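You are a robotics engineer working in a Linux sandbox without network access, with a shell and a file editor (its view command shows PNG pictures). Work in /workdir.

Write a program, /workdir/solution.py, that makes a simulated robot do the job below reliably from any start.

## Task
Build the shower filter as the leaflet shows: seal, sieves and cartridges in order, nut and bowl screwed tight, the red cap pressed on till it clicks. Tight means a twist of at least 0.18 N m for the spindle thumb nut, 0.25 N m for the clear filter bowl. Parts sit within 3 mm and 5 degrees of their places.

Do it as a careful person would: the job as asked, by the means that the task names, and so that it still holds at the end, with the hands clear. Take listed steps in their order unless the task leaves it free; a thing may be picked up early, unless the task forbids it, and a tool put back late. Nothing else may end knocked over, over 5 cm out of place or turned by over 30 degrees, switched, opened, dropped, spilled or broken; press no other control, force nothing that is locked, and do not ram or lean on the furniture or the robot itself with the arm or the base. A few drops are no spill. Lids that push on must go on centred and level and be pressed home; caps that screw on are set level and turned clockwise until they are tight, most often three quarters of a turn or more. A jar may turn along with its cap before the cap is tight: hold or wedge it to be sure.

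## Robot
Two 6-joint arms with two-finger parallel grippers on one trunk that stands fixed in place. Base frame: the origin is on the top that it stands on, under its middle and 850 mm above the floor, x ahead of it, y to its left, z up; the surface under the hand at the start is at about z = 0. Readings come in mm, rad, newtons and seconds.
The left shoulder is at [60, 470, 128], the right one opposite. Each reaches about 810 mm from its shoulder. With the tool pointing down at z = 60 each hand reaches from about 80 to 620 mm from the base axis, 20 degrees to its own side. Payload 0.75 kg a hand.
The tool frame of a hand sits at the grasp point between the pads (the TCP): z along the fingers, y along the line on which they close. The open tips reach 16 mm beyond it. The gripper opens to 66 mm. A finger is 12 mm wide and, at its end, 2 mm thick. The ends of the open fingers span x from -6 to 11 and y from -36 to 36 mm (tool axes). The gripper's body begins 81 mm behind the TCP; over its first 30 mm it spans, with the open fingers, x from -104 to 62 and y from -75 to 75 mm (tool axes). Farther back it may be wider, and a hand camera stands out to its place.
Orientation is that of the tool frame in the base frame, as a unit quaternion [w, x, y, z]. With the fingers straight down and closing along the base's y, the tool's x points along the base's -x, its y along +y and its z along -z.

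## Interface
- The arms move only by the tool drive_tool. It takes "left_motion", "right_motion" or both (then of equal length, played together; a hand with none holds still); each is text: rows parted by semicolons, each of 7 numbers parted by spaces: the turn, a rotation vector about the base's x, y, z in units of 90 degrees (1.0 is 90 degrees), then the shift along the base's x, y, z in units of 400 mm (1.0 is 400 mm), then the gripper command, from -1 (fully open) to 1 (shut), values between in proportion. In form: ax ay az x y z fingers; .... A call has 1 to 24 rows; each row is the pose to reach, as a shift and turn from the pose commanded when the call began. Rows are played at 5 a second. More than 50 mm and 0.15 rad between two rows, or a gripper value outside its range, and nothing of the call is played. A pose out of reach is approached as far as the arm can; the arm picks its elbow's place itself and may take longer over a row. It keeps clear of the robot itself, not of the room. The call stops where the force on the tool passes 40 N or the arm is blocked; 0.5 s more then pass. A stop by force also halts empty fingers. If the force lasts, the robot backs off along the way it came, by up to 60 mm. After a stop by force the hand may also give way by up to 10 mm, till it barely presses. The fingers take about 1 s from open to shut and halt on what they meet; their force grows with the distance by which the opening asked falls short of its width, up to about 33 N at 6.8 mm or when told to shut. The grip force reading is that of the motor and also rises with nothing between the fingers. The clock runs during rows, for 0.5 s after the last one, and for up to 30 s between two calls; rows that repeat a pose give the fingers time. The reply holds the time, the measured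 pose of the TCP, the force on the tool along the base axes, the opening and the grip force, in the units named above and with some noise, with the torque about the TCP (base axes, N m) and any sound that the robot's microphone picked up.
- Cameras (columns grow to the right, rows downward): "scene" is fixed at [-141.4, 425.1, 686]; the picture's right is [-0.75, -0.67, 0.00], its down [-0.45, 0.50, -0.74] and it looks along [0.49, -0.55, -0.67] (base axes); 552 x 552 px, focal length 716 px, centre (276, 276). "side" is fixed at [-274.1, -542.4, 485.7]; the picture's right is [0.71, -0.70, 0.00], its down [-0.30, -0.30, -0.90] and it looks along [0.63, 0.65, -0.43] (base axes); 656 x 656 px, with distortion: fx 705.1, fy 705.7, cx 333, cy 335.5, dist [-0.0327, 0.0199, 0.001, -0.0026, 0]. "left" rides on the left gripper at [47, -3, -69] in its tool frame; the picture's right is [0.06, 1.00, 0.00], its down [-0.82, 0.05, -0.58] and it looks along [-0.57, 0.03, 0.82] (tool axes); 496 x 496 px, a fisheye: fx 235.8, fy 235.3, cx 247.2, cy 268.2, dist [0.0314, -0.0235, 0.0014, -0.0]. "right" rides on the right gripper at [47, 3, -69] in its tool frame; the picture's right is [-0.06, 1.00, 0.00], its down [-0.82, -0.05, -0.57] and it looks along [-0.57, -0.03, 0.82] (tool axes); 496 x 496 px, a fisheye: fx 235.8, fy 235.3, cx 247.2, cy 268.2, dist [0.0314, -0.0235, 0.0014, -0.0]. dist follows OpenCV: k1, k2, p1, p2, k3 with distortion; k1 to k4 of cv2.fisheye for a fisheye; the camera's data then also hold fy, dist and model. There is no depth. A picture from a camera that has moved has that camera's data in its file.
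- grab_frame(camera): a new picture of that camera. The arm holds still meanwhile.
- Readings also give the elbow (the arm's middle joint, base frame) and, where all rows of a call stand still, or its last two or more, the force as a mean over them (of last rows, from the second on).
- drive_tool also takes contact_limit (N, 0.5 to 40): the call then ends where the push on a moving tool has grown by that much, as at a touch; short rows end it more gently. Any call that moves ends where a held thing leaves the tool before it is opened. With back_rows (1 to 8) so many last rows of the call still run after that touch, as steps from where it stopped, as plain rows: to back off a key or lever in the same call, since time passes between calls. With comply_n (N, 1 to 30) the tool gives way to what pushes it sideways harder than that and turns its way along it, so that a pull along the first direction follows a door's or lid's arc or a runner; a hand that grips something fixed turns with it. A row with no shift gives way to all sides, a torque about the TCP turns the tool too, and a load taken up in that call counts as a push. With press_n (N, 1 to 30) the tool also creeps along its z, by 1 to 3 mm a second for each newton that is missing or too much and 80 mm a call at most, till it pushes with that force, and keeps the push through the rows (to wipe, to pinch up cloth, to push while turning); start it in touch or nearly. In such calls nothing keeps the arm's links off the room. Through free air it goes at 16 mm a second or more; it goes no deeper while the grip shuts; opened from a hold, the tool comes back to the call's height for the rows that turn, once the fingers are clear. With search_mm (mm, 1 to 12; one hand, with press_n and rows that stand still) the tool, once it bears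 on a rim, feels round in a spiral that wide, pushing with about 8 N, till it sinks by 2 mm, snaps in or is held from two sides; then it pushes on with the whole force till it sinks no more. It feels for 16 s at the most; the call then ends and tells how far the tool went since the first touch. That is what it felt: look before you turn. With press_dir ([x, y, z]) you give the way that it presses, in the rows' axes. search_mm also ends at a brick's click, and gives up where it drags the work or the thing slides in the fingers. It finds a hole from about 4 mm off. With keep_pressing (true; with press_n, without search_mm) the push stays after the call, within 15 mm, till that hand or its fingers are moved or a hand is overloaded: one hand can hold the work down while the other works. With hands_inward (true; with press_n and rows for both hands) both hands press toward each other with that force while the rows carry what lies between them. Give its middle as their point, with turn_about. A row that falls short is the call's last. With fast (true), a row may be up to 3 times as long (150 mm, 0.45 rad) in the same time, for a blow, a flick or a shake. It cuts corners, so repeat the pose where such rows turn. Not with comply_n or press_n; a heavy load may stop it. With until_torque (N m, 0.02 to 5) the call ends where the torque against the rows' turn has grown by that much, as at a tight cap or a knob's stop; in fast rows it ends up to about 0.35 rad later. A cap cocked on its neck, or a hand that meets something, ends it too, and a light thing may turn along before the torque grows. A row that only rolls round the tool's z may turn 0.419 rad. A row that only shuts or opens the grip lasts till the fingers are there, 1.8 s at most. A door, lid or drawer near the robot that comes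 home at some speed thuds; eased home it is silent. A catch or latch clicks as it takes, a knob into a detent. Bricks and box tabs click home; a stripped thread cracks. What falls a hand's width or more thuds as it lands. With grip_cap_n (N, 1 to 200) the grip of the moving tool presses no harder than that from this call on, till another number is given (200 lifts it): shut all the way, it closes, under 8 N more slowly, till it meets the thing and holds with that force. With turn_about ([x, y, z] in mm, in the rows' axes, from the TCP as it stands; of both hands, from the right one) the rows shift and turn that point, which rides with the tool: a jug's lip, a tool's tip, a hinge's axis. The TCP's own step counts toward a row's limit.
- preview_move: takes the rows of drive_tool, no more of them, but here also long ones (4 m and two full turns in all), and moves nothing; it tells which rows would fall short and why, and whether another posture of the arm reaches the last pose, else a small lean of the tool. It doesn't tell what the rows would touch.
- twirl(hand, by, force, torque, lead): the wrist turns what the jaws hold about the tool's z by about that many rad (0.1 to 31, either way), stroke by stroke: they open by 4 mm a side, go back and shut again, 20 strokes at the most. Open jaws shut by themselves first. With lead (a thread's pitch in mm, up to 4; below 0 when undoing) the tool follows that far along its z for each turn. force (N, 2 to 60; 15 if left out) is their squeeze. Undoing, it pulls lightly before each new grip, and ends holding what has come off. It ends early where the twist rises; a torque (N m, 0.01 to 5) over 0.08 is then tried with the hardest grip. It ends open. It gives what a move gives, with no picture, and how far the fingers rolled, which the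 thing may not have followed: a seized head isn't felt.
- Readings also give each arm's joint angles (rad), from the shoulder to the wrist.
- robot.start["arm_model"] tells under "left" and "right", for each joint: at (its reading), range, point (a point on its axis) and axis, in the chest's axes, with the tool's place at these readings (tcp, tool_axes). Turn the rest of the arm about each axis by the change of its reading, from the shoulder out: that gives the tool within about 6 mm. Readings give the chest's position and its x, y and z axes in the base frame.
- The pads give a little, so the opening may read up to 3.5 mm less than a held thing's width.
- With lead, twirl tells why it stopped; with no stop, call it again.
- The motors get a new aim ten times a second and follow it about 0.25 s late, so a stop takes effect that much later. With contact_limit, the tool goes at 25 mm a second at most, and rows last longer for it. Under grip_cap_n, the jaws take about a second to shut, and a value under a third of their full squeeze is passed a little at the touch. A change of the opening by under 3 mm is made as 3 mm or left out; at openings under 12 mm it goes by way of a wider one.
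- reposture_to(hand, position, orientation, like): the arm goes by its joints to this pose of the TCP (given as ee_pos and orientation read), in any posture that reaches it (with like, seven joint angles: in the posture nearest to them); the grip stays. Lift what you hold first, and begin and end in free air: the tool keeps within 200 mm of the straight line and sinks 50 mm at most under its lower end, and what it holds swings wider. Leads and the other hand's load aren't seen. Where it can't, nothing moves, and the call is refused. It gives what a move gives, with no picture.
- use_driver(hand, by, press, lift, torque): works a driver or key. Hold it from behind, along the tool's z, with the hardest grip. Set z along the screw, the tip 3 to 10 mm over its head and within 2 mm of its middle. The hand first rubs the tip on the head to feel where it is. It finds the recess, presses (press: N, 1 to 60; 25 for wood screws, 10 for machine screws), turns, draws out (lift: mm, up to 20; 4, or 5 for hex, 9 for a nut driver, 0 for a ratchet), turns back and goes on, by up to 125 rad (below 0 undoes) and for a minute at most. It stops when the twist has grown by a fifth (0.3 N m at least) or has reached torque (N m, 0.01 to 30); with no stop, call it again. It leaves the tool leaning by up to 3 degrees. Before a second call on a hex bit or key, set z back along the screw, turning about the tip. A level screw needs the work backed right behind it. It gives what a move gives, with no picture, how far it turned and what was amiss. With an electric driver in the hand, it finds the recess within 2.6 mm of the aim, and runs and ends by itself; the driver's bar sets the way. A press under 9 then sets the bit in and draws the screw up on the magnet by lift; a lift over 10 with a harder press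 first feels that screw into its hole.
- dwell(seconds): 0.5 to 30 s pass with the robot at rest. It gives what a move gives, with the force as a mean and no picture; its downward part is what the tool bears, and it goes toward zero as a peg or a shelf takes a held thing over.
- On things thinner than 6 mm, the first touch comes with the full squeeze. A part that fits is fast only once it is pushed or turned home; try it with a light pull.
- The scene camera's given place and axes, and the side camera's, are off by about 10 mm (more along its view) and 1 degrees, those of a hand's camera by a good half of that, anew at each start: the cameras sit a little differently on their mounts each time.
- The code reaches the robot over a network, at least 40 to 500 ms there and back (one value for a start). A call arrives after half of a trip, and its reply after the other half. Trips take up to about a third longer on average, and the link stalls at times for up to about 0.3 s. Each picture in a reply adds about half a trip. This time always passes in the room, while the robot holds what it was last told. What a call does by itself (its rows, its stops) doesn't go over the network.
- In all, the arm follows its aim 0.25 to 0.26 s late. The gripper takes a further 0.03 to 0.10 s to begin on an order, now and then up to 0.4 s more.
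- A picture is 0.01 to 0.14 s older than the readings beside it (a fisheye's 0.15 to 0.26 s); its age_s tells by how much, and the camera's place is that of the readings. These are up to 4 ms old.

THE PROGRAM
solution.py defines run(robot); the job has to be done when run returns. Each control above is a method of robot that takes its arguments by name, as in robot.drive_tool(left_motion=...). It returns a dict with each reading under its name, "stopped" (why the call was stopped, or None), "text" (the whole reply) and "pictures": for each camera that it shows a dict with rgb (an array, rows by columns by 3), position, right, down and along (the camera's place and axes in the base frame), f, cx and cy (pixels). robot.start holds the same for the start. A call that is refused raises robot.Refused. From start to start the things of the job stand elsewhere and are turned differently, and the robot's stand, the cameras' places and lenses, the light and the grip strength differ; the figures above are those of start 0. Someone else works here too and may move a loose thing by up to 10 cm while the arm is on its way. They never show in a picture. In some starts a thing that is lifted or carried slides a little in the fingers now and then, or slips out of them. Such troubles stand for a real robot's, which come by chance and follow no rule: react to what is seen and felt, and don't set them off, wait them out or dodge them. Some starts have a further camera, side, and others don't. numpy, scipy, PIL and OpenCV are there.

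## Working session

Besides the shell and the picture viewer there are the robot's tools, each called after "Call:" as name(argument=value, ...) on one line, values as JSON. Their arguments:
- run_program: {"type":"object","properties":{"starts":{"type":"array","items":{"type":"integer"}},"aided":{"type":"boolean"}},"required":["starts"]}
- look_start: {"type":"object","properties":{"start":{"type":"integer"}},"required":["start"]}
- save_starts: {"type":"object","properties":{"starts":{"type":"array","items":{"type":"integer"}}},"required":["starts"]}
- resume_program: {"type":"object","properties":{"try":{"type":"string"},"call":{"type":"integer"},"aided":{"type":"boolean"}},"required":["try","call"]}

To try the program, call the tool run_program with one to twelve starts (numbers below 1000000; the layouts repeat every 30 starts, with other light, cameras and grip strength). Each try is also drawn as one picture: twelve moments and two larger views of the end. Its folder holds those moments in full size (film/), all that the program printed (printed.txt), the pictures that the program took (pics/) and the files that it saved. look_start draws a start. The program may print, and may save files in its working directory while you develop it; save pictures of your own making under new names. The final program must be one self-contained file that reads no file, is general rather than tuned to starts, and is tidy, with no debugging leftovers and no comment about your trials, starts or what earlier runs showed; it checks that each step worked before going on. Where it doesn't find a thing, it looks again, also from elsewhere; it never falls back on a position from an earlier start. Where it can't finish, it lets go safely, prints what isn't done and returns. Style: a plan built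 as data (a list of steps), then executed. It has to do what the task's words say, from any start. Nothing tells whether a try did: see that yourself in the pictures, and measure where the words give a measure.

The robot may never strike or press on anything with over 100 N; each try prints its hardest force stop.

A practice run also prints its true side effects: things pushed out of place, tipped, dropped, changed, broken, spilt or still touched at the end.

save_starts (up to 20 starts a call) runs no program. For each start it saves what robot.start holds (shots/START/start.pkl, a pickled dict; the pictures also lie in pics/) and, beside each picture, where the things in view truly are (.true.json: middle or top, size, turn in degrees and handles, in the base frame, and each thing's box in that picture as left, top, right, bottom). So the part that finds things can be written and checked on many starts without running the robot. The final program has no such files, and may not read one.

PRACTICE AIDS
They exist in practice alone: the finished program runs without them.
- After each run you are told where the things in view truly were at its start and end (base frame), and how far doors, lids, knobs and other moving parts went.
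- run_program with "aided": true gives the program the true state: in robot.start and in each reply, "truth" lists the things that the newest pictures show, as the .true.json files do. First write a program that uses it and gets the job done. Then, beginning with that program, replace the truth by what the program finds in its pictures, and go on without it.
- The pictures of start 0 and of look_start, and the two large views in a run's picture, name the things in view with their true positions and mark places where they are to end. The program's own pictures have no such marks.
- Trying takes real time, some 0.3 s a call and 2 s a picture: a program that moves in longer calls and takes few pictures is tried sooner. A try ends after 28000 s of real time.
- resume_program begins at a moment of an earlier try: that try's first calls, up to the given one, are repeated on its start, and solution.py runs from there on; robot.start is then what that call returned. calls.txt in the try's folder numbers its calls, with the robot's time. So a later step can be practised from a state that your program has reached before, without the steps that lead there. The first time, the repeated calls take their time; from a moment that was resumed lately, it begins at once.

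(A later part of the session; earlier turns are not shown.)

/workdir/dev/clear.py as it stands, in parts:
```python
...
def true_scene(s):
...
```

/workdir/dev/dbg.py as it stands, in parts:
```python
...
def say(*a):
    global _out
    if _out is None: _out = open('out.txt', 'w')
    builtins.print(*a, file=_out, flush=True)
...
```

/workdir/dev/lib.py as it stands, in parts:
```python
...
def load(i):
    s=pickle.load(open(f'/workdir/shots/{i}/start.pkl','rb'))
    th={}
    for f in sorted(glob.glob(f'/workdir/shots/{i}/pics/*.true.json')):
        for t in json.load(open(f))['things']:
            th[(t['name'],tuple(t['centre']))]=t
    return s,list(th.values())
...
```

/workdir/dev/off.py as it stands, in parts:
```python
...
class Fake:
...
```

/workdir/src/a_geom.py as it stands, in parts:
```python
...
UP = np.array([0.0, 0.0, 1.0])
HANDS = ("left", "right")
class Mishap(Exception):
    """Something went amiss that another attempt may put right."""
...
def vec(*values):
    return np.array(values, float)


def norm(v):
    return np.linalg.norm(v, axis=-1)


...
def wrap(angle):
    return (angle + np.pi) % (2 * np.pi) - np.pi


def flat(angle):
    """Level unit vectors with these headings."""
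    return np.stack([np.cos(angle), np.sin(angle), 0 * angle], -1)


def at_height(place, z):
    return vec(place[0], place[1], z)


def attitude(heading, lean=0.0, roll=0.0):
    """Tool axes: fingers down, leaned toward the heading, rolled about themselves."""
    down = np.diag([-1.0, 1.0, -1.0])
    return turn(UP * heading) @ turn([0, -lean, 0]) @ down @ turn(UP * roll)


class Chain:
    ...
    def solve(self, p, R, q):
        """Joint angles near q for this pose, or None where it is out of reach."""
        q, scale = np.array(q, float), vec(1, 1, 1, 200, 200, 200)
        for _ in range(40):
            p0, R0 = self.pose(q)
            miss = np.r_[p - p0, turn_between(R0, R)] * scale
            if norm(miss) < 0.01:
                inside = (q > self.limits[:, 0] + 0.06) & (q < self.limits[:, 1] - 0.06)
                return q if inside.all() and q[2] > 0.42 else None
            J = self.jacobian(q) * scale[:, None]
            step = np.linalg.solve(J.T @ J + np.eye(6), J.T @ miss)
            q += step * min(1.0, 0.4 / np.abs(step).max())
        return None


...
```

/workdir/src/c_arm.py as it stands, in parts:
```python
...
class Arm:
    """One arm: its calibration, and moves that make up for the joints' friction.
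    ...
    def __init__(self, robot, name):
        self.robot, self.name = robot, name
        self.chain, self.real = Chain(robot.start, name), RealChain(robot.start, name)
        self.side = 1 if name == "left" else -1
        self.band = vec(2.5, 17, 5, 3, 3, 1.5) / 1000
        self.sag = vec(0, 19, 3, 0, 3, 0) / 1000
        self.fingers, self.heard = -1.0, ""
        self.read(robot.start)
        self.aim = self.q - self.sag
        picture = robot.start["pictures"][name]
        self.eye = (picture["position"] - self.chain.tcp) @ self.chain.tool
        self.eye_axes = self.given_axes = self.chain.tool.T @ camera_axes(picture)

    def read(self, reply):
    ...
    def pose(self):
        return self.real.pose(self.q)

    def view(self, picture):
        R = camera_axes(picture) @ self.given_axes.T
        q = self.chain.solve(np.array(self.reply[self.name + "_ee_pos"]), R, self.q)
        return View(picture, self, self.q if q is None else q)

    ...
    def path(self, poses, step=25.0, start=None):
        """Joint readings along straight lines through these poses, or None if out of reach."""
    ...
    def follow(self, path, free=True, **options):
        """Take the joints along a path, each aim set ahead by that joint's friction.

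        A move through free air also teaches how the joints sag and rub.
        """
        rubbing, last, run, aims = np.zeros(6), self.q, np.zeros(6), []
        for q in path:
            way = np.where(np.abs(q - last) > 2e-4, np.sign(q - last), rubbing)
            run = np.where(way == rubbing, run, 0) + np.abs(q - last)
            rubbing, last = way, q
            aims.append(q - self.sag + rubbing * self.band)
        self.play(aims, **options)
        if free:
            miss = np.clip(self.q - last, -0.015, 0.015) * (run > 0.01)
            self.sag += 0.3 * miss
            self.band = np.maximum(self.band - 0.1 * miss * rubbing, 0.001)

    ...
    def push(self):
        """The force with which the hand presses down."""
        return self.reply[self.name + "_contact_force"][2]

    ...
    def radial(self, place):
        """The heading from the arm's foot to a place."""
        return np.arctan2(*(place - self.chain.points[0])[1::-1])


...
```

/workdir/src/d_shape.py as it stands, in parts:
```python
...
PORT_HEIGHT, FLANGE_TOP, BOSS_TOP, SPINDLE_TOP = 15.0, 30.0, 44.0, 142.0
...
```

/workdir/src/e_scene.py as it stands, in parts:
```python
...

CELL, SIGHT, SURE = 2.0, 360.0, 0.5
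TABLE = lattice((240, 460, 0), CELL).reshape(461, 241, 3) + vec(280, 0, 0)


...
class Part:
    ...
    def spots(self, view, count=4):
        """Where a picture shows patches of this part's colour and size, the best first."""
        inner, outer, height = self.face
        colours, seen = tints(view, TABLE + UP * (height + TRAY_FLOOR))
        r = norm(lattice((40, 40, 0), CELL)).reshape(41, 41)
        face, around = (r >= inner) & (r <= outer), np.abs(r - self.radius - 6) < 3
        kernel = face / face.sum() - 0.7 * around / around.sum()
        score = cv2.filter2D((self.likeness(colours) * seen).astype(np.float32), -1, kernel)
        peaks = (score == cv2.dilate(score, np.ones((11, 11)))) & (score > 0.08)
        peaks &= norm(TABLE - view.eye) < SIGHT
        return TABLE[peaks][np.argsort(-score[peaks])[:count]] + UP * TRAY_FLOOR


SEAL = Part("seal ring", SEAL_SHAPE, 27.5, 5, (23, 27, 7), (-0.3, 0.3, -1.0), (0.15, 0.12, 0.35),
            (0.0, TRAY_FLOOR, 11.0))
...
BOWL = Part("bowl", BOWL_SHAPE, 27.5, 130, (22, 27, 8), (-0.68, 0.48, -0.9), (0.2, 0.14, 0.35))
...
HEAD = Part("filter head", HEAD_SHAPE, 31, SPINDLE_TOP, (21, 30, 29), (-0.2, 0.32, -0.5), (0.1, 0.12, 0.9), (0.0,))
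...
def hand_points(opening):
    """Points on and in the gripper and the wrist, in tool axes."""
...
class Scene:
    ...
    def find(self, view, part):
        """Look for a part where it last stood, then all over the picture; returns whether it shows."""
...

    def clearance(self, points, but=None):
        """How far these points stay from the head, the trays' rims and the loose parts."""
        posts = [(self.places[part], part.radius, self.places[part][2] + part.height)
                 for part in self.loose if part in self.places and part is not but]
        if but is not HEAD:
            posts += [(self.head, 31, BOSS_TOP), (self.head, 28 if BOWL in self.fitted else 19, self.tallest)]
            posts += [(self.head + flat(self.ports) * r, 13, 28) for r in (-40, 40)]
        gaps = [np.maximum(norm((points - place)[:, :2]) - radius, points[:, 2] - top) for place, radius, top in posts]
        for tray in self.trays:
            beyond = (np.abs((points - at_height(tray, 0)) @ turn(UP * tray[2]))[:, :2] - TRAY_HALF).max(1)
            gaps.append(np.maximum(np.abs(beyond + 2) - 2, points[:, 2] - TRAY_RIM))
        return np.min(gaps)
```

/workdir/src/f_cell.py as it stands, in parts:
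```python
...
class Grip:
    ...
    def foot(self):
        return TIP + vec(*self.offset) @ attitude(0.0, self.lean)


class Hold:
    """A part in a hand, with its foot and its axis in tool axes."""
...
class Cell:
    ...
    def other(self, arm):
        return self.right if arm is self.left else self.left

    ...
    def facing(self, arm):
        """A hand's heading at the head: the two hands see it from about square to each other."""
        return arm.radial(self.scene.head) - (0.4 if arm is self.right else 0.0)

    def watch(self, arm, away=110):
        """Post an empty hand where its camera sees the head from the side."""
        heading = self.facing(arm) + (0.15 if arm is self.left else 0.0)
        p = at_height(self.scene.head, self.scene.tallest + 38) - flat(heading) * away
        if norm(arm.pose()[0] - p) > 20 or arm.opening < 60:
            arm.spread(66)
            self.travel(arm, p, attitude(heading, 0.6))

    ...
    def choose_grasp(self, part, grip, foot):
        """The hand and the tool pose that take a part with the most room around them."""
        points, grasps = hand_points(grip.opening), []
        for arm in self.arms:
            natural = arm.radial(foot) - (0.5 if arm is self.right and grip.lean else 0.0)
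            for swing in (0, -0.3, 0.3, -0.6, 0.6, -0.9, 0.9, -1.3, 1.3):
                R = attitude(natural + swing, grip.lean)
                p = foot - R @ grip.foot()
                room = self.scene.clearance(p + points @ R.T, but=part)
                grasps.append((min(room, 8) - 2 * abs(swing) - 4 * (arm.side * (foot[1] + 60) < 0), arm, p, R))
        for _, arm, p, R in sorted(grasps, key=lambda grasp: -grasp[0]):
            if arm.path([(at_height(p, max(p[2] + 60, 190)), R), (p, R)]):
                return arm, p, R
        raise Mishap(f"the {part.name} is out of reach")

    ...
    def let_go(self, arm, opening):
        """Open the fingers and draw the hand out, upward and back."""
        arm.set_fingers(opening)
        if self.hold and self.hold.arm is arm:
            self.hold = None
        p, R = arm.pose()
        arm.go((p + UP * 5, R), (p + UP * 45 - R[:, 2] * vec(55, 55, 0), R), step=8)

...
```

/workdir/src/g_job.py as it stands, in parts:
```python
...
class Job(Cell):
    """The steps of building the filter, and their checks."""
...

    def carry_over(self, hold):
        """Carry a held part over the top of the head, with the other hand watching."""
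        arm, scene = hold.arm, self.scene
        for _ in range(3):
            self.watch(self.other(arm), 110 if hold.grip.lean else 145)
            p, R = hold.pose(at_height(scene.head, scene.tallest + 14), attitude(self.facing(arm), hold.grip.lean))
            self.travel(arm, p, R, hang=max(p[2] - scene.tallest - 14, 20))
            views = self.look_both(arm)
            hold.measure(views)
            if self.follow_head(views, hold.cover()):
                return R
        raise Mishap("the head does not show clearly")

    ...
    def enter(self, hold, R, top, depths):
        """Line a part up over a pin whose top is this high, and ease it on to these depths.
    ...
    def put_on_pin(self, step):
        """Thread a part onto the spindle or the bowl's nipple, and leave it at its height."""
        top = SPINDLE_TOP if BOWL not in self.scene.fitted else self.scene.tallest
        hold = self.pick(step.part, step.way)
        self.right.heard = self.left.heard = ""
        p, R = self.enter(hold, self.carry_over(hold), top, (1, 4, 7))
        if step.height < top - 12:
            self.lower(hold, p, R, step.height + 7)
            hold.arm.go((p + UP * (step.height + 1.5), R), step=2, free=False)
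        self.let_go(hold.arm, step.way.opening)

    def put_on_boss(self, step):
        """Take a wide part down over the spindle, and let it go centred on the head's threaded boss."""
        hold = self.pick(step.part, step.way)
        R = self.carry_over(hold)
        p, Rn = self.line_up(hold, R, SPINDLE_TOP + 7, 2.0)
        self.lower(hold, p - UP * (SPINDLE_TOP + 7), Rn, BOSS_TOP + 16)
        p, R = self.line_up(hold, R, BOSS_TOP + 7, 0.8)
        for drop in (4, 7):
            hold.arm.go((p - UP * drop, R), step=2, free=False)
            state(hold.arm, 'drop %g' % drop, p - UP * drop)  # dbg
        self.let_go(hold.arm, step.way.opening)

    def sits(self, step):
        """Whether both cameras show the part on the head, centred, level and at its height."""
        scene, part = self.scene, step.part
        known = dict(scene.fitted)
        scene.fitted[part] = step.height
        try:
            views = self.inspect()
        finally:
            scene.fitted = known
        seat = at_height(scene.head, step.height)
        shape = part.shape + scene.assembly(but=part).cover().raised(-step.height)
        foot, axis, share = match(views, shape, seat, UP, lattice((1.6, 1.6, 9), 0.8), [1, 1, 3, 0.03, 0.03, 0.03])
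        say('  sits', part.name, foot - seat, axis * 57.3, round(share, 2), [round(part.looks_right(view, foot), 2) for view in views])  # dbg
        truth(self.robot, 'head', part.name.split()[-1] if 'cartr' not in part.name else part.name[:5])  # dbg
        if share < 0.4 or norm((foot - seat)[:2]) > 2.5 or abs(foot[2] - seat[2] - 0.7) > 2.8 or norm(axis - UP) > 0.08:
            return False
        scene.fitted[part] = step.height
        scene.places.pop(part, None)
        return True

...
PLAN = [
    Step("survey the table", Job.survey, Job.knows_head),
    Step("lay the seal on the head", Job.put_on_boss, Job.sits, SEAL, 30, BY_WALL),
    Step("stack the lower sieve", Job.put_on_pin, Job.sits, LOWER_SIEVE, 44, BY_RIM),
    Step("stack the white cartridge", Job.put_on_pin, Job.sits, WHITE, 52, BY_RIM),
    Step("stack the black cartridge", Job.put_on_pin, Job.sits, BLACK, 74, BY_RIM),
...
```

```bash
cd /workdir && grep -n "STEP\|MISHAP\|STOPPED\|CHECK" runs/035_start9/out.txt | cut -c1-260 | head -50; python3 - <<'E'
import pickle
L=pickle.load(open('runs/035_start9/log.pkl','rb'))
for i,(n,kw,o) in enumerate(L):
    if 'out of reach' in o.get('text','') or o.get('stopped'):
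        if 'torque' in str(o.get('stopped')): continue
        print(i,n,str(kw)[:200]); print('   ',o['text'][:700].replace('\n',' | '))
E
```

```text
1:STEP survey the table 0
45:CHECKPOINT cal 46
46:STEP lay the seal on the head 0
63:STOPPED 90 stopped in row 12 (right hand): the force on the tool passed its limit at 41 N (the readings are from after the stop); the commanded pose is now the m
64:MISHAP stopped in row 12 (right hand): the force on the tool passed its limit at 41 N (the readings are from after the stop); the commanded pose is now the measured one
65:STEP lay the seal on the head 1
66:MISHAP the right hand fell short
67:STEP lay the seal on the head 2
68:MISHAP the right hand fell short
69:STEP lay the seal on the head 3
74:CHECKPOINT s2 124
75:STEP stack the lower sieve 0
81:STOPPED 139 stopped in row 3 (left hand): the held thing left the tool; the commanded pose is now the measured one
82:MISHAP stopped in row 3 (left hand): the held thing left the tool; the commanded pose is now the measured one
83:STEP stack the lower sieve 1
95:STOPPED 172 stopped in row 5 (left hand): the held thing left the tool; the commanded pose is now the measured one
96:MISHAP stopped in row 5 (left hand): the held thing left the tool; the commanded pose is now the measured one
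97:STEP stack the lower sieve 2
132:CHECKPOINT s3 246
133:STEP stack the white cartridge 0
159:CHECKPOINT s4 301
160:STEP stack the black cartridge 0
183:CHECKPOINT s5 351
184:STEP stack the orange cartridge 0
204:CHECKPOINT s6 394
205:STEP stack the upper sieve 0
231:CHECKPOINT s7 457
232:STEP set the nut on the spindle 0
252:CHECKPOINT s8 497
253:STEP screw the nut tight 0
272:STOPPED 610 stopped in row 18 (right hand): the torque grew by the amount asked; the commanded pose is now the measured one
279:CHECKPOINT s9 644
280:STEP set the bowl on the head 0
307:CHECKPOINT s10 701
308:STEP screw the bowl tight 0
321:STOPPED 794 stopped in row 12 (right hand): the torque grew by the amount asked; the commanded pose is now the measured one
328:CHECKPOINT s11 837
329:STEP set the red cap on the bowl 0
344:MISHAP the red cap does not show clearly
345:STEP set the red cap on the bowl 1
362:MISHAP the red cap does not show clearly
363:STEP set the red cap on the bowl 2
380:MISHAP the red cap does not show clearly
381:STEP set the red cap on the bowl 3
398:MISHAP the red cap does not show clearly
399:STEP set the red cap on the bowl 4
414:MISHAP the red cap does not show clearly
415:STEP set the red cap on the bowl 5
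434:MISHAP the red cap does not show clearly
90 drive_tool {'right_motion': '0.029774 -0.020411 0.014560 -0.008826 0.033743 0.085525 1.000000; 0.029774 -0.020411 0.014560 -0.008826 0.033743 0.085525 1.000000; -0.001024 0.003497 -0.000050 -0.008597 0.003698 0.
    t: 148.6 | left_ee_pos: [155.8, 63.8, 178.7] | left_orientation: [0.243, 0.508, 0.809, -0.167] | left_contact_force: [-0.1, 0.4, 0.4] | left_moment: [0.0, -0.01, -0.02] | left_gripper_width: 66.1 | left_grip_force: 0.1 | left_joint angles: [1.405, -0.127, 0.0, 2.002, -0.215, 0.693, 0.408] | left_elbow: [63.0, 449.1, 433.0] | right_ee_pos: [219.5, -48.0, 76.6] | right_orientation: [0.384, -0.457, 0.794, 0.117] | right_contact_force: [-1.1, -0.3, 3.1] | right_moment: [-0.38, 0.04, -0.01] | right_gripper_width: 4.2 | right_grip_force: 8.8 | right_joint angles: [1.386, 0.141, 0.0, 2.182, -1.393, 0.414, 1.557] | right_elbow: [78.9, -370.9, 417.0] | right joints allow a turn about the tool's z of: [1.396, -4.538] | chest position: [
107 drive_tool {'right_motion': '0.024954 0.014658 -0.025441 0.002394 0.011407 0.022110 0.515152; 0.011204 0.019358 -0.025692 -0.014369 -0.019786 0.020284 0.515152; 0.010965 0.019438 -0.025686 -0.023357 -0.029497 0.
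    t: 175.9 | left_ee_pos: [144.1, 92.7, 223.2] | left_orientation: [0.243, 0.51, 0.809, -0.164] | left_contact_force: [0.1, 0.8, 0.1] | left_moment: [0.06, 0.0, -0.02] | left_gripper_width: 66.1 | left_grip_force: 0.0 | left_joint angles: [1.429, -0.258, 0.0, 1.977, -0.201, 0.855, 0.391] | left_elbow: [57.1, 488.9, 433.1] | right_ee_pos: [175.9, -295.8, 36.3] | right_orientation: [0.337, -0.366, 0.856, 0.138] | right_contact_force: [1.0, 3.7, 0.6] | right_moment: [0.03, 0.03, 0.02] | right_gripper_width: 16.2 | right_grip_force: 0.1 | right_joint angles: [1.311, -0.574, 0.0, 3.014, -1.497, 0.342, 1.873] | right_elbow: [30.8, -578.9, 411.9] | right hand out of reach, approached as far as the arm can: row 5 (row 5: the arm would
110 drive_tool {'right_motion': '0.012037 -0.012962 0.008075 0.004151 0.012796 0.031114 0.024242; 0.010638 -0.011550 0.008131 -0.006083 0.002407 0.044724 0.024242; 0.009601 -0.010412 0.008374 -0.016256 -0.007720 0.0
    t: 179.2 | left_ee_pos: [144.1, 92.6, 223.3] | left_orientation: [0.243, 0.511, 0.808, -0.164] | left_contact_force: [0.1, 0.0, 0.8] | left_moment: [0.05, 0.01, -0.03] | left_gripper_width: 66.1 | left_grip_force: 0.0 | left_joint angles: [1.429, -0.258, 0.0, 1.977, -0.201, 0.855, 0.391] | left_elbow: [57.1, 488.9, 433.1] | right_ee_pos: [173.5, -299.5, 48.5] | right_orientation: [0.342, -0.372, 0.852, 0.136] | right_contact_force: [1.4, -0.3, -2.5] | right_moment: [0.04, 0.07, 0.15] | right_gripper_width: 32.2 | right_grip_force: 0.1 | right_joint angles: [1.344, -0.693, 0.0, 3.007, -1.194, 0.398, 1.555] | right_elbow: [26.9, -612.1, 397.0] | right hand out of reach, approached as far as the arm can: row 3 (row 3: the arm w
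139 drive_tool {'left_motion': '0.000335 -0.000183 -0.002288 -0.002177 0.000093 0.037651 1.000000; -0.000660 0.000933 -0.002843 -0.004285 0.000891 0.075957 1.000000; -0.000660 0.000933 -0.002843 -0.004285 0.000891 0
    t: 222.3 | left_ee_pos: [228.3, 185.3, 69.0] | left_orientation: [0.254, 0.46, 0.837, -0.153] | left_contact_force: [0.1, -1.5, 0.0] | left_moment: [0.12, 0.09, -0.05] | left_gripper_width: 16.8 | left_grip_force: 0.1 | left_joint angles: [1.033, -0.216, 0.0, 2.517, 0.03, 0.239, 0.002] | left_elbow: [57.0, 475.0, 434.0] | right_ee_pos: [129.3, -119.7, 154.3] | right_orientation: [0.255, -0.419, 0.868, 0.078] | right_contact_force: [-0.1, -1.3, -0.8] | right_moment: [0.1, 0.01, 0.09] | right_gripper_width: 66.1 | right_grip_force: 0.0 | right_joint angles: [1.593, -0.194, 0.0, 2.133, -0.518, 0.894, 0.96] | right_elbow: [60.3, -468.9, 434.0] | left joints allow a turn about the tool's z of: [3.142, -2.967] | chest position: [-0.
172 drive_tool {'left_motion': '-0.000762 0.001038 0.003784 0.001609 0.003137 0.054704 1.000000; -0.000985 0.001660 0.002704 0.000007 0.004468 0.108590 1.000000; -0.001158 0.002170 0.001615 -0.001533 0.005834 0.1624
    t: 268.7 | left_ee_pos: [225.0, 185.5, 153.2] | left_orientation: [0.253, 0.461, 0.836, -0.156] | left_contact_force: [0.7, 0.0, 0.7] | left_moment: [0.09, 0.06, -0.01] | left_gripper_width: 14.8 | left_grip_force: 0.2 | left_joint angles: [1.038, -0.407, 0.0, 2.351, 0.019, 0.593, 0.016] | left_elbow: [28.0, 524.9, 426.9] | right_ee_pos: [129.0, -117.9, 167.6] | right_orientation: [0.266, -0.415, 0.865, 0.098] | right_contact_force: [-0.5, -0.6, -1.0] | right_moment: [0.1, 0.02, 0.07] | right_gripper_width: 66.1 | right_grip_force: 0.1 | right_joint angles: [1.595, -0.225, 0.0, 2.131, -0.527, 0.881, 0.965] | right_elbow: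 [59.9, -479.1, 433.8] | left joints allow a turn about the tool's z of: [2.967, -2.967] | chest position: [
```

```bash
cd /workdir && python3 - <<'E'
import pickle
L=pickle.load(open('runs/035_start9/log.pkl','rb'))
for i in (107,110):
    t=L[i][2]['text']; print(t[t.find('right hand out'):][:500])
print(L[0][2]['arm_model']['right']['range'])
for i in list(range(134,142))+list(range(164,174)):
    n,kw,o=L[i]
    print(i,n,{k:v for k,v in kw.items() if 'motion' not in k},o.get('t'),o.get('left_ee_pos'),o.get('left_gripper_width'),o.get('left_grip_force'),o.get('heard'),o.get('stopped'))
E
sed -n 75,112p runs/035_start9/out.txt | cut -c1-200
```

```text
right hand out of reach, approached as far as the arm can: row 5 (row 5: the arm would meet the robot's body; short by 7.0 mm and 0.0 rad)
right joints allow a turn about the tool's z of: [0.175, 0.0]
chest position: [-0.1, 0.1, 128.1]
chest axes: [[1.0, 0.0, 0.0], [0.0, 1.0, 0.0], [0.0, 0.0, 1.0]]
stops so far: 1, the hardest at 41 N
right hand out of reach, approached as far as the arm can: row 3 (row 3: the arm would meet the robot's body; short by 9.0 mm and 0.0 rad)
right joints allow a turn about the tool's z of: [0.349, 0.0]
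chest position: [-0.1, 0.1, 128.1]
chest axes: [[1.0, 0.0, 0.0], [0.0, 1.0, 0.0], [0.0, 0.0, 1.0]]
stops so far: 1, the hardest at 41 N
[[-3.05433, 3.05433], [-1.81514, 1.22173], [0.0, 0.0], [0.03491, 3.10669], [-3.05433, 3.05433], [-1.8326, 2.19911], [-3.05433, 3.05433]]
134 drive_tool {} 214.1 [227.9, 186.2, 32.5] 47.9 0.0 None None
135 drive_tool {} 215.7 [228.7, 185.7, 24.0] 47.9 0.0 None None
136 drive_tool {} 216.4 [228.7, 185.8, 23.9] 47.9 0.1 None None
137 drive_tool {'grip_cap_n': 12} 218.6 [228.8, 185.5, 24.1] 34.7 9.9 None None
138 drive_tool {} 220.0 [229.1, 186.3, 38.6] 34.7 9.8 None None
139 drive_tool {} 222.3 [228.3, 185.3, 69.0] 16.8 0.1 None stopped in row 3 (left hand): the held thing left the tool; the commanded pose is now the measured one
140 drive_tool {} 223.1 [228.3, 185.1, 69.1] 0.0 10.1 None None
141 drive_tool {} 224.2 [227.8, 184.8, 69.1] 0.0 9.9 None None
164 drive_tool {} 258.2 [226.7, 185.9, 24.2] 47.9 0.0 None None
165 drive_tool {} 259.0 [226.7, 186.0, 24.1] 47.9 0.0 None None
166 drive_tool {'grip_cap_n': 12} 261.4 [226.8, 185.9, 24.3] 34.4 9.5 None None
167 drive_tool {} 263.0 [226.7, 186.5, 38.5] 34.2 9.5 None None
168 drive_tool {} 264.2 [225.8, 186.3, 68.6] 34.2 9.6 None None
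169 dwell {'seconds': 0.5} 265.3 [225.8, 186.0, 69.1] 34.2 9.5 None None
170 grab_frame {'camera': 'left'} None None None None None None
171 drive_tool {} 266.7 [225.9, 185.7, 69.6] 34.2 9.9 None None
172 drive_tool {} 268.7 [225.0, 185.5, 153.2] 14.8 0.2 None stopped in row 5 (left hand): the held thing left the tool; the commanded pose is now the measured one
173 drive_tool {} 269.5 [225.4, 185.5, 153.3] 0.0 0.1 None None
STEP stack the lower sieve 0
   find white cartridge 0.64 [156.8 156.8   4. ] 6
   find lower sieve 0.78 [231.2 182.8   0. ] 2
  close up lower sieve [230.3 184.3   4. ] [-0.9  1.5  4. ] 0.81
  135 l down [ 0.6 -0.5 -0.1] F [-0.5 -0.9  3.7] M [17.  6. -3.] w 47.9 0.0  
  137 l shut [ 0.6 -0.7 -0. ] F [-0.5  0.1  0.1] M [ 0. -2.  2.] w 34.7 9.9  
STOPPED 139 stopped in row 3 (left hand): the held thing left the tool; the commanded pose is now the measured one
MISHAP stopped in row 3 (left hand): the held thing left the tool; the commanded pose is now the measured one
STEP stack the lower sieve 1
   head [201.6 -33.2   0. ] moved [0.2 0.1 0. ] 0.43
  sits lower sieve [ 0.3 -1.6 -5. ] [ 1.9 -1.7 57.2] 0.4 [np.float64(0.57), np.float64(0.32)]
   truth filter head [201.0, -33.0, 71.0] [0.0, 142.0] yaw -108.0 tilt 0 
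   truth sieve disc [233.0, 245.0, 8.0] [4.0, 12.0] yaw -93.0 tilt 0 
   truth sieve disc [228.0, 185.0, 8.0] [4.0, 12.0] yaw -91.0 tilt 0 
   find white cartridge 0.64 [156.6 156.8   4. ] 6
   find lower sieve 0.79 [229.  182.8   0. ] 2
  close up lower sieve [228.1 184.3   4. ] [-0.8  1.4  4. ] 0.81
  164 l down [ 0.8 -0.2  0.1] F [ 1.1 -0.6  3.1] M [11. 11.  3.] w 47.9 0.0  
  166 l shut [ 0.9 -0.2  0.2] F [0.1 0.  0.2] M [-2.  1. -1.] w 34.4 9.5  
   in hand [ 8.9 -0.1 17. ] change [-0.5 -0.1 -0.5] [ 0.5 -0.1 -0.3] 0.93 34.2
STOPPED 172 stopped in row 5 (left hand): the held thing left the tool; the commanded pose is now the measured one
MISHAP stopped in row 5 (left hand): the held thing left the tool; the commanded pose is now the measured one
STEP stack the lower sieve 2
   head [201.6 -33.   -0.2] moved [ 0.   0.2 -0.2] 0.43
  sits lower sieve [-0.3 -1.5 -4.4] [ 1.4 -1.9 57.3] 0.41 [np.float64(0.57), np.float64(0.33)]
   truth filter head [201.0, -33.0, 71.0] [0.0, 142.0] yaw -108.0 tilt 0 
   truth sieve disc [233.0, 245.0, 8.0] [4.0, 12.0] yaw -93.0 tilt 0 
   truth sieve disc [227.0, 185.0, 8.0] [4.0, 12.0] yaw -88.0 tilt 0 
   find white cartridge 0.58 [156.6 156.8   4. ] 6
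   find lower sieve 0.78 [227.7 182.6   0. ] 2
  close up lower sieve [226.7 184.1   4. ] [-1.   1.6  4. ] 0.82
  197 l down [-0.  -0.2  0.3] F [ 1.2 -0.4  3.1] M [16.  7. -5.] w 47.9 0.1  
  199 l shut [ 0.4 -0.6  0.6] F [-0.1  0.7  1.1] M [-11.  -6.   5.] w 32.8 9.5  
   in hand [ 7.7 -0.1 18.6] change [-2.  -0.1  0.7] [ 0.2 -0.1 -0.1] 0.92 32.8
   in hand [ 7.9 -0.2 18.3] change [ 0.2 -0.1 -0.3] [-0.2  0.1  0.2] 0.87 32.8
   head [201.3 -33.2   0. ] moved [-0.3 -0.2  0. ] 0.49
   in hand [ 7.5 -0.2 19.1] change [-0.4 -0.   0.7] [ 0.4  0.2 -0.3] 0.73 32.8
   head [201.2 -32.9  -0.4] moved [-0.2  0.3 -0.4] 0.51
```

```bash
cd /workdir && cp -r src /tmp/src_bak2 && python3 - <<'E'
import re
def sub(f,a,b,n=1):
    s=open(f).read(); assert s.count(a)>=1,(f,a); s=s.replace(a,b) if n==0 else s.replace(a,b,n); open(f,'w').write(s)
# elbow limit
sub('src/a_geom.py',"return q if inside.all() and q[2] > 0.42 else None","return q if inside.all() and 0.42 < q[2] < 2.88 else None")
# stops
sub('src/c_arm.py',"""                self.aim = self.q - self.sag
                raise Mishap""","""                self.aim = self.q.copy()
                raise Mishap""")
sub('src/c_arm.py',"""        if free:
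            miss = np.clip""","""        if free:
            if self.push() > 7 and self.pose()[0][2] > self.real.pose(last)[0][2] + 3:
                raise Mishap(f"the {self.name} hand has met something")
            miss = np.clip""")
# leaflet
sub('src/e_scene.py',"""        peaks &= norm(TABLE - view.eye) < SIGHT
""","""        peaks &= norm(TABLE - view.eye) < SIGHT
        paper = (np.abs(colours[..., :2] - PAPER) < 0.13).all(-1) & seen
        peaks &= cv2.blur(1.0 * paper, (55, 55)) < 0.6 * cv2.blur(1.0 * seen, (55, 55))
""")
sub('src/e_scene.py',"CELL, SIGHT, SURE = 2.0, 360.0, 0.5\n","CELL, SIGHT, SURE = 2.0, 360.0, 0.5\nPAPER = vec(-0.2, 0.3)\n")
sub('src/e_scene.py','''"""Where a picture shows patches of this part's colour and size, the best first."""''','''"""Where a picture shows patches of this part's colour and size, off the leaflet, the best first."""''')
sub('src/e_scene.py',"def clearance(self, points, but=None):","def clearance(self, points, *but):")
sub('src/e_scene.py',"if part in self.places and part is not but]\n        if but is not HEAD:","if part in self.places and part not in but]\n        if HEAD not in but:")
sub('src/f_cell.py',"self.scene.clearance(p + points @ R.T, but=part)","self.scene.clearance(p + points @ R.T, part)")
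sub('src/f_cell.py',"""    def watch(self, arm, away=110):
        \"\"\"Post an empty hand where its camera sees the head from the side.\"\"\"
        heading = self.facing(arm) + (0.15 if arm is self.left else 0.0)
""","""    def watch(self, arm, away=110, swing=0.0):
        \"\"\"Post an empty hand where its camera sees the head from the side.\"\"\"
        heading = self.facing(arm) + swing + (0.15 if arm is self.left else 0.0)
""")
sub('src/f_cell.py','''"""Open the fingers and draw the hand out, upward and back."""''','''"""Open the fingers and draw the hand out upward."""''')
sub('src/f_cell.py',"(p + UP * 45 - R[:, 2] * vec(55, 55, 0), R), step=8)","(p + UP * 45, R), step=8)")
sub('src/g_job.py','''    def carry_over(self, hold):
        """Carry a held part over the top of the head, with the other hand watching."""
        arm, scene = hold.arm, self.scene
        for _ in range(3):
            self.watch(self.other(arm), 110 if hold.grip.lean else 145)
            p, R = hold.pose(at_height(scene.head, scene.tallest + 14), attitude(self.facing(arm), hold.grip.lean))
''','''    def choose_swing(self, hold, z):
        """How far round the head a hand has to go, to have room for taking its part down to this height."""
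        arm, scene, points, swings = hold.arm, self.scene, hand_points(hold.grip.opening), []
        for swing in np.arange(-0.9, 0.91, 0.15):
            p, R = hold.pose(at_height(scene.head, z), attitude(self.facing(arm) + swing, hold.grip.lean))
            room = scene.clearance(p + points @ R.T, HEAD, hold.part)
            swings.append((min(room, 20) - 8 * abs(swing), swing, p, R))
        for _, swing, p, R in sorted(swings, key=lambda item: -item[0]):
            if arm.path([(p + UP * (scene.tallest + 14 - z), R), (p, R)]):
                return swing
        raise Mishap(f"the {arm.name} hand cannot reach the head")

    def carry_over(self, hold, z):
        """Carry a part that is bound for this height over the head, with the other hand watching."""
        arm, scene = hold.arm, self.scene
        for _ in range(3):
            swing = self.choose_swing(hold, z)
            say('  swing', swing)  # dbg
            self.watch(self.other(arm), 110 if hold.grip.lean else 145, 0.6 * swing)
            R = attitude(self.facing(arm) + swing, hold.grip.lean)
            p, R = hold.pose(at_height(scene.head, scene.tallest + 14), R)
''')
sub('src/g_job.py',"self.enter(hold, self.carry_over(hold), top, (1, 4, 7))","self.enter(hold, self.carry_over(hold, step.height), top, (1, 4, 7))")
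sub('src/g_job.py',"R = self.carry_over(hold)\n","R = self.carry_over(hold, BOSS_TOP)\n")
sub('src/g_job.py',"if share < 0.4 or norm((foot - seat)[:2]) > 2.5 or abs(foot[2] - seat[2] - 0.7) > 2.8","if share < 0.54 or norm((foot - seat)[:2]) > 2.5 or abs(foot[2] - seat[2] - 1.0) > 2.8")
E
./mk; cat > dev/reach.py <<'E'
from clear import *
for s in range(30):
    st,sc=true_scene(s); c=Job.__new__(Job); c.scene=sc; c.left,c.right=c.arms=[Arm(Fake(st),h) for h in HANDS]; c.hold=None
    out=[]
    for step in PLAN:
        if isinstance(step.way,Grip):
            g=step.way; foot=sc.places[step.part]
            try:
                arm,p,R=c.choose_grasp(step.part,g,foot); room=sc.clearance(p+hand_points(g.opening)@R.T,step.part)
                hd=np.arctan2(-R[1,0],-R[0,0]); sw=wrap(hd-arm.radial(foot)+(0.5 if arm is c.right and g.lean else 0))
                ab=arm.path([(at_height(p + R[:, 0] * step.part.height * 0.6, max(p[2] + 90, sc.tallest + 38)), R),(p,R)])
                h=Hold.__new__(Hold); h.arm,h.part,h.grip=arm,step.part,g; h.foot=g.foot(); h.axis=UP@R
                z=BOSS_TOP if step.part in (SEAL,BOWL) else step.height
                s2=c.choose_swing(h,z); o=c.other(arm); hh=c.facing(o)+0.6*s2+(0.15 if o is c.left else 0)
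                w=o.path([(at_height(sc.head,sc.tallest+38)-flat(hh)*(110 if g.lean else 145),attitude(hh,.6))])
                out.append('%s%.0f/%.1f/%.1f%s%s'%(arm.name[0],room,sw,s2,'' if w else 'W','' if ab else 'A'))
            except Mishap as e: out.append('XXX '+str(e))
            sc.fitted[step.part]=step.height
        elif step.action is Job.screw_tight:
            R,o=attitude(sc.ports,.9),-flat(sc.ports); p=sc.head+UP*25+o*49
            ok=c.left.path([(p+UP*160+o*35,R),(p+UP*45+o*35,R),(p,R)]); t=step.way
            R2=attitude(sc.ports+np.pi,0,-t.stroke/2); p2=at_height(sc.head,t.height); ok2=c.right.path([(at_height(p2,sc.tallest+35),R2),(p2,R2)])
            out.append('[%.0f%s %s]'%(sc.clearance(p+hand_points(40)@R.T,HEAD),'' if ok else 'X','%.1f'%ok2[-1][5] if ok2 else 'X'))
    print(s,' '.join(out))
E
cd dev && python3 reach.py
```

```text
0 r10/-0.6/-0.6 l9/0.0/0.0 l8/-0.6/0.0 l9/-0.9/0.0 l9/0.3/0.0 l12/0.0/0.0 r10/0.0/0.0 [13 -1.9] r38/0.0/0.0 [13 -1.5] r15/0.0/0.0
1 r9/-0.6/0.0 l9/0.0/0.0 l8/-0.6/0.0 l8/-0.9/0.0 l8/0.3/0.0 l12/0.0/0.0 r11/0.0/0.0 [7 -1.6] r69/0.0/0.0 [7 -1.2] r16/0.0/0.0
2 r9/-0.6/0.0 l9/0.0/0.0 l8/-0.6/0.0 l10/-0.9/0.0 l9/0.3/0.0 l13/0.0/0.0 r11/0.0/0.0 [10 -1.4] r69/0.0/0.0 [10 -1.0] r16/0.0/0.0
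3 r9/-0.6/0.0 l9/0.0/0.0 l9/-0.6/0.0 l9/-0.9/0.0 l8/0.3/0.0 l12/0.0/0.0 r11/0.0/0.0 [0 -1.6] r55/0.0/0.0 [0 -1.2] r16/0.0/0.0
4 r9/-0.6/-0.6 l9/0.0/0.0 l10/-0.6/0.0 l8/-0.6/0.0 l9/-0.6/0.0 l11/0.0/0.0 r11/-0.3/0.0 [2 -1.8] r38/0.0/0.0 [2 -1.4] r15/0.0/0.0
5 r8/-0.6/0.0 l9/0.0/0.0 l10/-0.6/0.0 l8/-0.6/0.0 l9/-0.6/0.0 l11/0.0/0.0 r11/-0.3/0.0 [-0X -1.9] r45/0.0/0.0 [-0X -1.5] r13/0.0/0.0
6 r9/-0.6/-0.3 l9/0.0/0.0 l9/-0.6/0.0 l9/-0.9/0.0 l8/0.3/0.0 l12/0.0/0.0 r11/0.0/0.0 [13 -1.9] r40/0.0/0.0 [13 -1.5] r16/0.0/0.0
7 r9/-0.9/-0.4 l11/0.0/0.0 l7/-0.3/0.0 l9/-0.6/0.0 l11/-0.6/0.0 l10/0.0/0.0 r11/-0.3/0.0 [12X -1.7] r38/0.0/0.0 [12X -1.3] r13/0.0/0.0
8 r9/-0.6/-0.6 l9/0.0/0.0 l9/-0.6/0.0 l9/-0.9/0.0 l8/0.3/0.0 l12/0.0/0.0 r11/0.0/0.0 [13 -1.8] r38/0.0/0.0 [13 -1.4] r16/0.0/0.0
9 r10/-0.9/-0.6 l9/0.0/0.0 l10/-0.6/0.0 l8/-0.6/0.0 l10/-0.6/0.0 l11/0.0/0.0 r10/-0.3/0.0 [13 -1.2] r38/0.0/0.0 [13 -0.8] r13/0.0/0.0
10 r9/-0.6/0.0 l9/0.0/0.0 l9/-0.6/0.0 l9/-0.9/0.0 l8/0.3/0.0 l12/0.0/0.0 r11/0.0/0.0 [3 -1.5] r54/0.0/0.0 [3 -1.1] r16/0.0/0.0
11 r9/-0.6/-0.4 l9/0.0/0.0 l9/-0.6/0.0 l9/-0.9/0.0 l8/0.3/0.0 l12/0.0/0.0 r11/0.0/0.0 [13 -2.1] r38/0.0/0.0 [13 -1.7] r16/0.0/0.0
12 r9/-0.6/-0.4 l9/0.0/0.0 l9/-0.6/0.0 l9/-0.9/0.0 l8/0.3/0.0 l12/0.0/0.0 r11/0.0/0.0 [5 -1.8] r38/0.0/0.0 [5 -1.4] r16/0.0/0.0
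13 r10/-0.6/-0.1 l9/0.0/0.0 l9/-0.6/0.0 l9/-0.9/0.0 l8/0.3/0.0 l12/0.0/0.0 r10/0.0/0.0 [0 -1.7] r46/0.0/0.0 [0 -1.3] r16/0.0/0.0
14 r9/-0.6/-0.4 l9/0.0/0.0 l9/-0.6/0.0 l9/-0.9/0.0 l8/0.3/0.0 l12/0.0/0.0 r11/0.0/0.0 [7 -1.7] r38/0.0/0.0 [7 -1.3] r16/0.0/0.0
15 r10/-0.9/-0.6 l9/0.0/0.0 l10/-0.6/0.0 l9/-0.6/0.0 l10/-0.6/0.0 l11/0.0/0.0 r10/-0.3/0.0 [13 -1.6] r38/0.0/0.0 [13 -1.2] r13/0.0/0.0
16 r10/-0.6/0.0 l9/0.0/0.0 l10/-0.6/0.0 l8/-0.6/0.0 l9/-0.6/0.0 l11/0.0/0.0 r8/0.0/0.0 [-1 -1.8] r66/0.0/0.0 [-1 -1.4] r15/0.0/0.0
17 r10/-0.6/0.0 l9/0.0/0.0 l9/-0.6/0.0 l9/-0.9/0.0 l8/0.3/0.0 l12/0.0/0.0 r10/0.0/0.0 [2 -2.0] r64/0.0/0.0 [2 -1.6] r16/0.0/0.0
18 r9/-0.6/-0.6 l9/0.0/0.0 l9/-0.6/0.0 l9/-0.9/0.0 l8/0.3/0.0 l12/0.0/0.0 r10/0.0/0.0 [3 -1.9] r38/0.0/0.0 [3 -1.5] r15/0.0/0.0
19 r9/-0.6/-0.4 l9/0.0/0.0 l9/-0.6/0.0 l7/-0.9/0.0 l8/0.3/0.0 l11/0.0/0.0 r11/0.0/0.0 [13 -2.0] r38/0.0/0.0 [13 -1.6] r16/0.0/0.0
20 r9/-0.6/0.0 l9/0.0/0.0 l10/-0.6/0.0 l8/-0.6/0.0 l9/-0.6/0.0 l11/0.0/0.0 r8/0.0/0.0 [10 -1.5] r68/0.0/0.0 [10 -1.1] r13/0.0/0.0
21 r9/-0.6/0.0 l9/0.0/0.0 l9/-0.6/0.0 l9/-0.9/0.0 l8/0.3/0.0 l12/0.0/0.0 r11/0.0/0.0 [10 -1.7] r60/0.0/0.0 [10 -1.3] r16/0.0/0.0
22 r9/-0.6/-0.3 l9/0.0/0.0 l9/-0.6/0.0 l9/-0.9/0.0 l8/0.3/0.0 l12/0.0/0.0 r9/0.0/0.0 [8 -1.5] r38/0.0/0.0 [8 -1.1] r15/0.0/0.0
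23 r9/-0.6/0.0 l9/0.0/0.0 l9/-0.6/0.0 l9/-0.9/0.0 l8/0.3/0.0 l12/0.0/0.0 r11/0.0/0.0 [-1 -1.3] r59/0.0/0.0 [-1 -0.9] r16/0.0/0.0
24 r9/-0.6/-0.3 l9/0.0/0.0 l9/-0.6/0.0 l9/-0.9/0.0 l8/0.3/0.0 l12/0.0/0.0 r11/0.0/0.0 [13 -1.6] r38/0.0/0.0 [13 -1.2] r16/0.0/0.0
25 r10/-0.6/-0.3 l9/0.0/0.0 l9/-0.6/0.0 l9/-0.9/0.0 l8/0.3/0.0 l12/0.0/0.0 r10/0.0/0.0 [0 -1.8] r38/0.0/0.0 [0 -1.4] r15/0.0/0.0
26 r9/-0.6/-0.4 l9/0.0/0.0 l9/-0.6/0.0 l9/-0.9/0.0 l8/0.3/0.0 l12/0.0/0.0 r11/0.0/0.0 [13 -1.8] r38/0.0/0.0 [13 -1.4] r16/0.0/0.0
27 r9/-0.6/-0.1 l9/0.0/0.0 l9/-0.6/0.0 l9/-0.9/0.0 l8/0.3/0.0 l12/0.0/0.0 r11/0.0/0.0 [10 -1.5] r42/0.0/0.0 [10 -1.1] r16/0.0/0.0
28 r9/-0.9/-0.4 l9/0.0/0.0 l10/-0.6/0.0 l9/-0.6/0.0 l10/-0.6/0.0 l11/0.0/0.0 r9/-0.3/0.0 [13 -1.4] r38/0.0/0.0 [13 -1.0] r13/0.0/0.0
29 r9/-0.6/-0.4 l9/0.0/0.0 l9/-0.6/0.0 l9/-0.9/0.0 l9/0.3/0.0 l12/0.0/0.0 r11/0.0/0.0 [13 -1.8] r38/0.0/0.0 [13 -1.4] r16/0.0/0.0
```

```bash
cd /workdir/dev && cat > reach2.py <<'E'
from clear import *
for s in (5,7,15,16,28,9,20,4):
    st,sc=true_scene(s); a=Arm(Fake(st),'left'); 
    hh=a.radial(sc.head)+.15; w=a.path([(at_height(sc.head,185)-flat(hh)*110,attitude(hh,.6))])
    R,o=attitude(sc.ports,.9),-flat(sc.ports); p=sc.head+UP*25+o*49
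    print(s,sc.head,np.degrees(sc.ports),a.radial(sc.head)*57.3)
    q=w[-1]
    for P in (p+UP*160+o*35,p+UP*100+o*35,p+UP*45+o*35,p+UP*20,p):
        r=a.path([(P,R)],start=q); print('   ',None if r is None else r[-1]); q=q if r is None else r[-1]
E
python3 reach2.py
```

```text
5 [230. -46.   0.] -74.0 -71.7861805295974
    [ 1.22 -0.1   2.09  0.22  0.26 -0.25]
    [ 1.22  0.01  2.2   0.98  0.07 -1.03]
    [ 1.22  0.14  2.26  2.82  0.17 -2.86]
    [ 1.23  0.29  2.14  2.89  0.2  -2.94]
    None
7 [185. -82.   0.] -78.0 -77.2454337962109
    [ 1.34 -0.03  2.01  0.07  0.26 -0.08]
    [ 1.34  0.07  2.12  0.33  0.06 -0.34]
    None
    None
    None
15 [188. -39.   0.] -85.0 -75.87837368187287
    [ 1.19 -0.14  2.14  0.72  0.35 -0.88]
    [ 1.19 -0.03  2.25  1.37  0.23 -1.55]
    [ 1.19  0.11  2.31  2.17  0.28 -2.37]
    [ 1.22  0.26  2.2   2.34  0.29 -2.53]
    [ 1.22  0.32  2.21  2.48  0.33 -2.67]
16 [224. -44.   0.] -76.0 -72.34501284617536
    [ 1.21 -0.11  2.1   0.35  0.27 -0.41]
    [ 1.21 -0.    2.21  1.19  0.1  -1.26]
    [ 1.21  0.14  2.27  2.63  0.19 -2.71]
    [ 1.22  0.29  2.16  2.75  0.21 -2.82]
    [ 1.22  0.34  2.16  2.84  0.27 -2.91]
28 [178. -31.   0.] -91.0 -76.76481561184602
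    [ 1.13 -0.15  2.15  0.9   0.46 -1.14]
    [ 1.13 -0.04  2.25  1.36  0.36 -1.65]
    [ 1.13  0.1   2.32  1.91  0.37 -2.23]
    [ 1.18  0.25  2.22  2.08  0.36 -2.37]
    [ 1.18  0.31  2.22  2.22  0.4  -2.52]
9 [201. -33.   0.] -108.0 -74.3483020134538
    [ 0.91  0.04  1.93  1.01  0.87 -1.55]
    [ 0.91  0.14  2.03  1.18  0.78 -1.79]
    [ 0.91  0.26  2.09  1.36  0.73 -2.03]
    [ 0.98  0.37  2.02  1.45  0.67 -2.08]
    [ 0.98  0.42  2.02  1.52  0.66 -2.18]
20 [206. -46.   0.] -90.0 -74.20295541674136
    [ 1.08 -0.07  2.06  0.91  0.48 -1.17]
    [ 1.08  0.03  2.17  1.32  0.39 -1.62]
    [ 1.08  0.16  2.23  1.8   0.39 -2.13]
    [ 1.13  0.31  2.12  1.94  0.37 -2.25]
    [ 1.13  0.36  2.13  2.08  0.39 -2.4 ]
4 [269. -73.   0.] -84.0 -68.96730008497501
    [ 1.03  0.06  1.9   0.83  0.47 -1.06]
    [ 1.03  0.15  2.    1.21  0.36 -1.47]
    [ 1.03  0.27  2.06  1.68  0.34 -1.97]
    [ 1.07  0.41  1.94  1.77  0.32 -2.04]
    [ 1.07  0.45  1.95  1.93  0.33 -2.21]
```

```bash
cd /workdir/dev && cat > reach2.py <<'E'
from clear import *
for s in range(30):
    st,sc=true_scene(s); a=Arm(Fake(st),'left'); 
    hh=a.radial(sc.head)+.15; w=a.path([(at_height(sc.head,185)-flat(hh)*110,attitude(hh,.6))])
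    R,o=attitude(sc.ports,.9),-flat(sc.ports); p=sc.head+UP*25+o*49
    q=w[-1].copy(); q[3:]=0,-.3,0; q=a.real.solve(p,R,q)
    if q is None: print(s,None); continue
    if abs(q[3])>np.pi/2: q[3:]=wrap(q[3]+np.pi),-q[4],wrap(q[5]+np.pi)
    r=a.path([(p+UP*45+o*10,R)],start=q,step=4)
    print(s,'%.0f'%(np.degrees(sc.ports)-a.radial(sc.head)*57.3),w[-1][3:],r[-1][3:] if r else None,q[3:])
E
python3 reach2.py
```

```text
0 -19 [-0.19  0.77  0.33] [-1.76 -0.4   1.44] [-1.52 -0.38  1.18]
1 -30 [-0.21  0.73  0.36] [ 1.36  0.61 -1.89] [ 1.53  0.59 -2.08]
2 -38 [-0.21  0.73  0.36] [ 1.24  0.77 -1.89] [ 1.36  0.72 -2.04]
3 -26 [-0.2   0.74  0.35] [-1.76 -0.54  1.3 ] [-1.57 -0.52  1.09]
4 -15 [-0.2   0.74  0.35] [-1.54 -0.32  1.28] [-1.21 -0.33  0.93]
5 -2 [-0.22  0.72  0.37] [-0.37 -0.14  0.33] [-0.19 -0.26  0.14]
6 -13 [-0.2   0.76  0.34] [-1.57 -0.27  1.35] [-1.19 -0.28  0.96]
7 -1 [-0.21  0.73  0.36] [-0.17 -0.1   0.16] [-0.08 -0.22  0.06]
8 -26 [-0.19  0.77  0.33] [ 1.27  0.53 -1.68] [ 1.44  0.5  -1.87]
9 -34 [-0.22  0.72  0.38] [ 1.36  0.69 -1.99] [ 1.52  0.66 -2.17]
10 -34 [-0.2   0.74  0.35] [ 1.24  0.7  -1.81] [ 1.37  0.66 -1.96]
11 -3 [-0.19  0.76  0.33] [-1.15 -0.06  1.1 ] [-0.41 -0.14  0.36]
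12 -26 [-0.19  0.76  0.34] [ 1.31  0.54 -1.74] [ 1.48  0.51 -1.93]
13 -20 [-0.2   0.74  0.35] [-1.66 -0.42  1.31] [-1.4  -0.41  1.04]
14 -29 [-0.19  0.76  0.33] [ 1.26  0.59 -1.72] [ 1.41  0.56 -1.89]
15 -9 [-0.22  0.72  0.38] [-1.02 -0.25  0.83] [-0.66 -0.33  0.47]
16 -4 [-0.22  0.72  0.37] [-0.57 -0.15  0.5 ] [-0.3  -0.27  0.23]
17 -2 [-0.21  0.73  0.36] [-0.43 -0.11  0.39] [-0.2  -0.23  0.16]
18 -15 [-0.19  0.76  0.34] [-1.63 -0.31  1.38] [-1.3  -0.32  1.04]
19 -14 [-0.19  0.77  0.33] [-1.69 -0.28  1.46] [-1.34 -0.28  1.1 ]
20 -16 [-0.22  0.72  0.38] [-1.39 -0.36  1.08] [-1.06 -0.39  0.74]
21 -27 [-0.21  0.73  0.36] [-1.75 -0.56  1.28] [-1.56 -0.54  1.07]
22 -37 [-0.2   0.75  0.34] [ 1.19  0.75 -1.78] [ 1.3   0.7  -1.91]
23 -45 [-0.2   0.74  0.36] [ 1.13  0.9  -1.85] [ 1.22  0.85 -1.97]
24 -27 [-0.19  0.76  0.33] [ 1.28  0.56 -1.72] [ 1.44  0.53 -1.9 ]
25 -22 [-0.2   0.74  0.35] [-1.7  -0.45  1.32] [-1.46 -0.44  1.07]
26 -22 [-0.19  0.76  0.33] [ 1.35  0.45 -1.71] [ 1.56  0.43 -1.94]
27 -32 [-0.2   0.75  0.34] [ 1.25  0.65 -1.78] [ 1.39  0.62 -1.93]
28 -14 [-0.22  0.72  0.39] [-1.26 -0.34  0.97] [-0.92 -0.4   0.62]
29 -23 [-0.19  0.76  0.34] [ 1.35  0.47 -1.73] [ 1.56  0.45 -1.95]
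```

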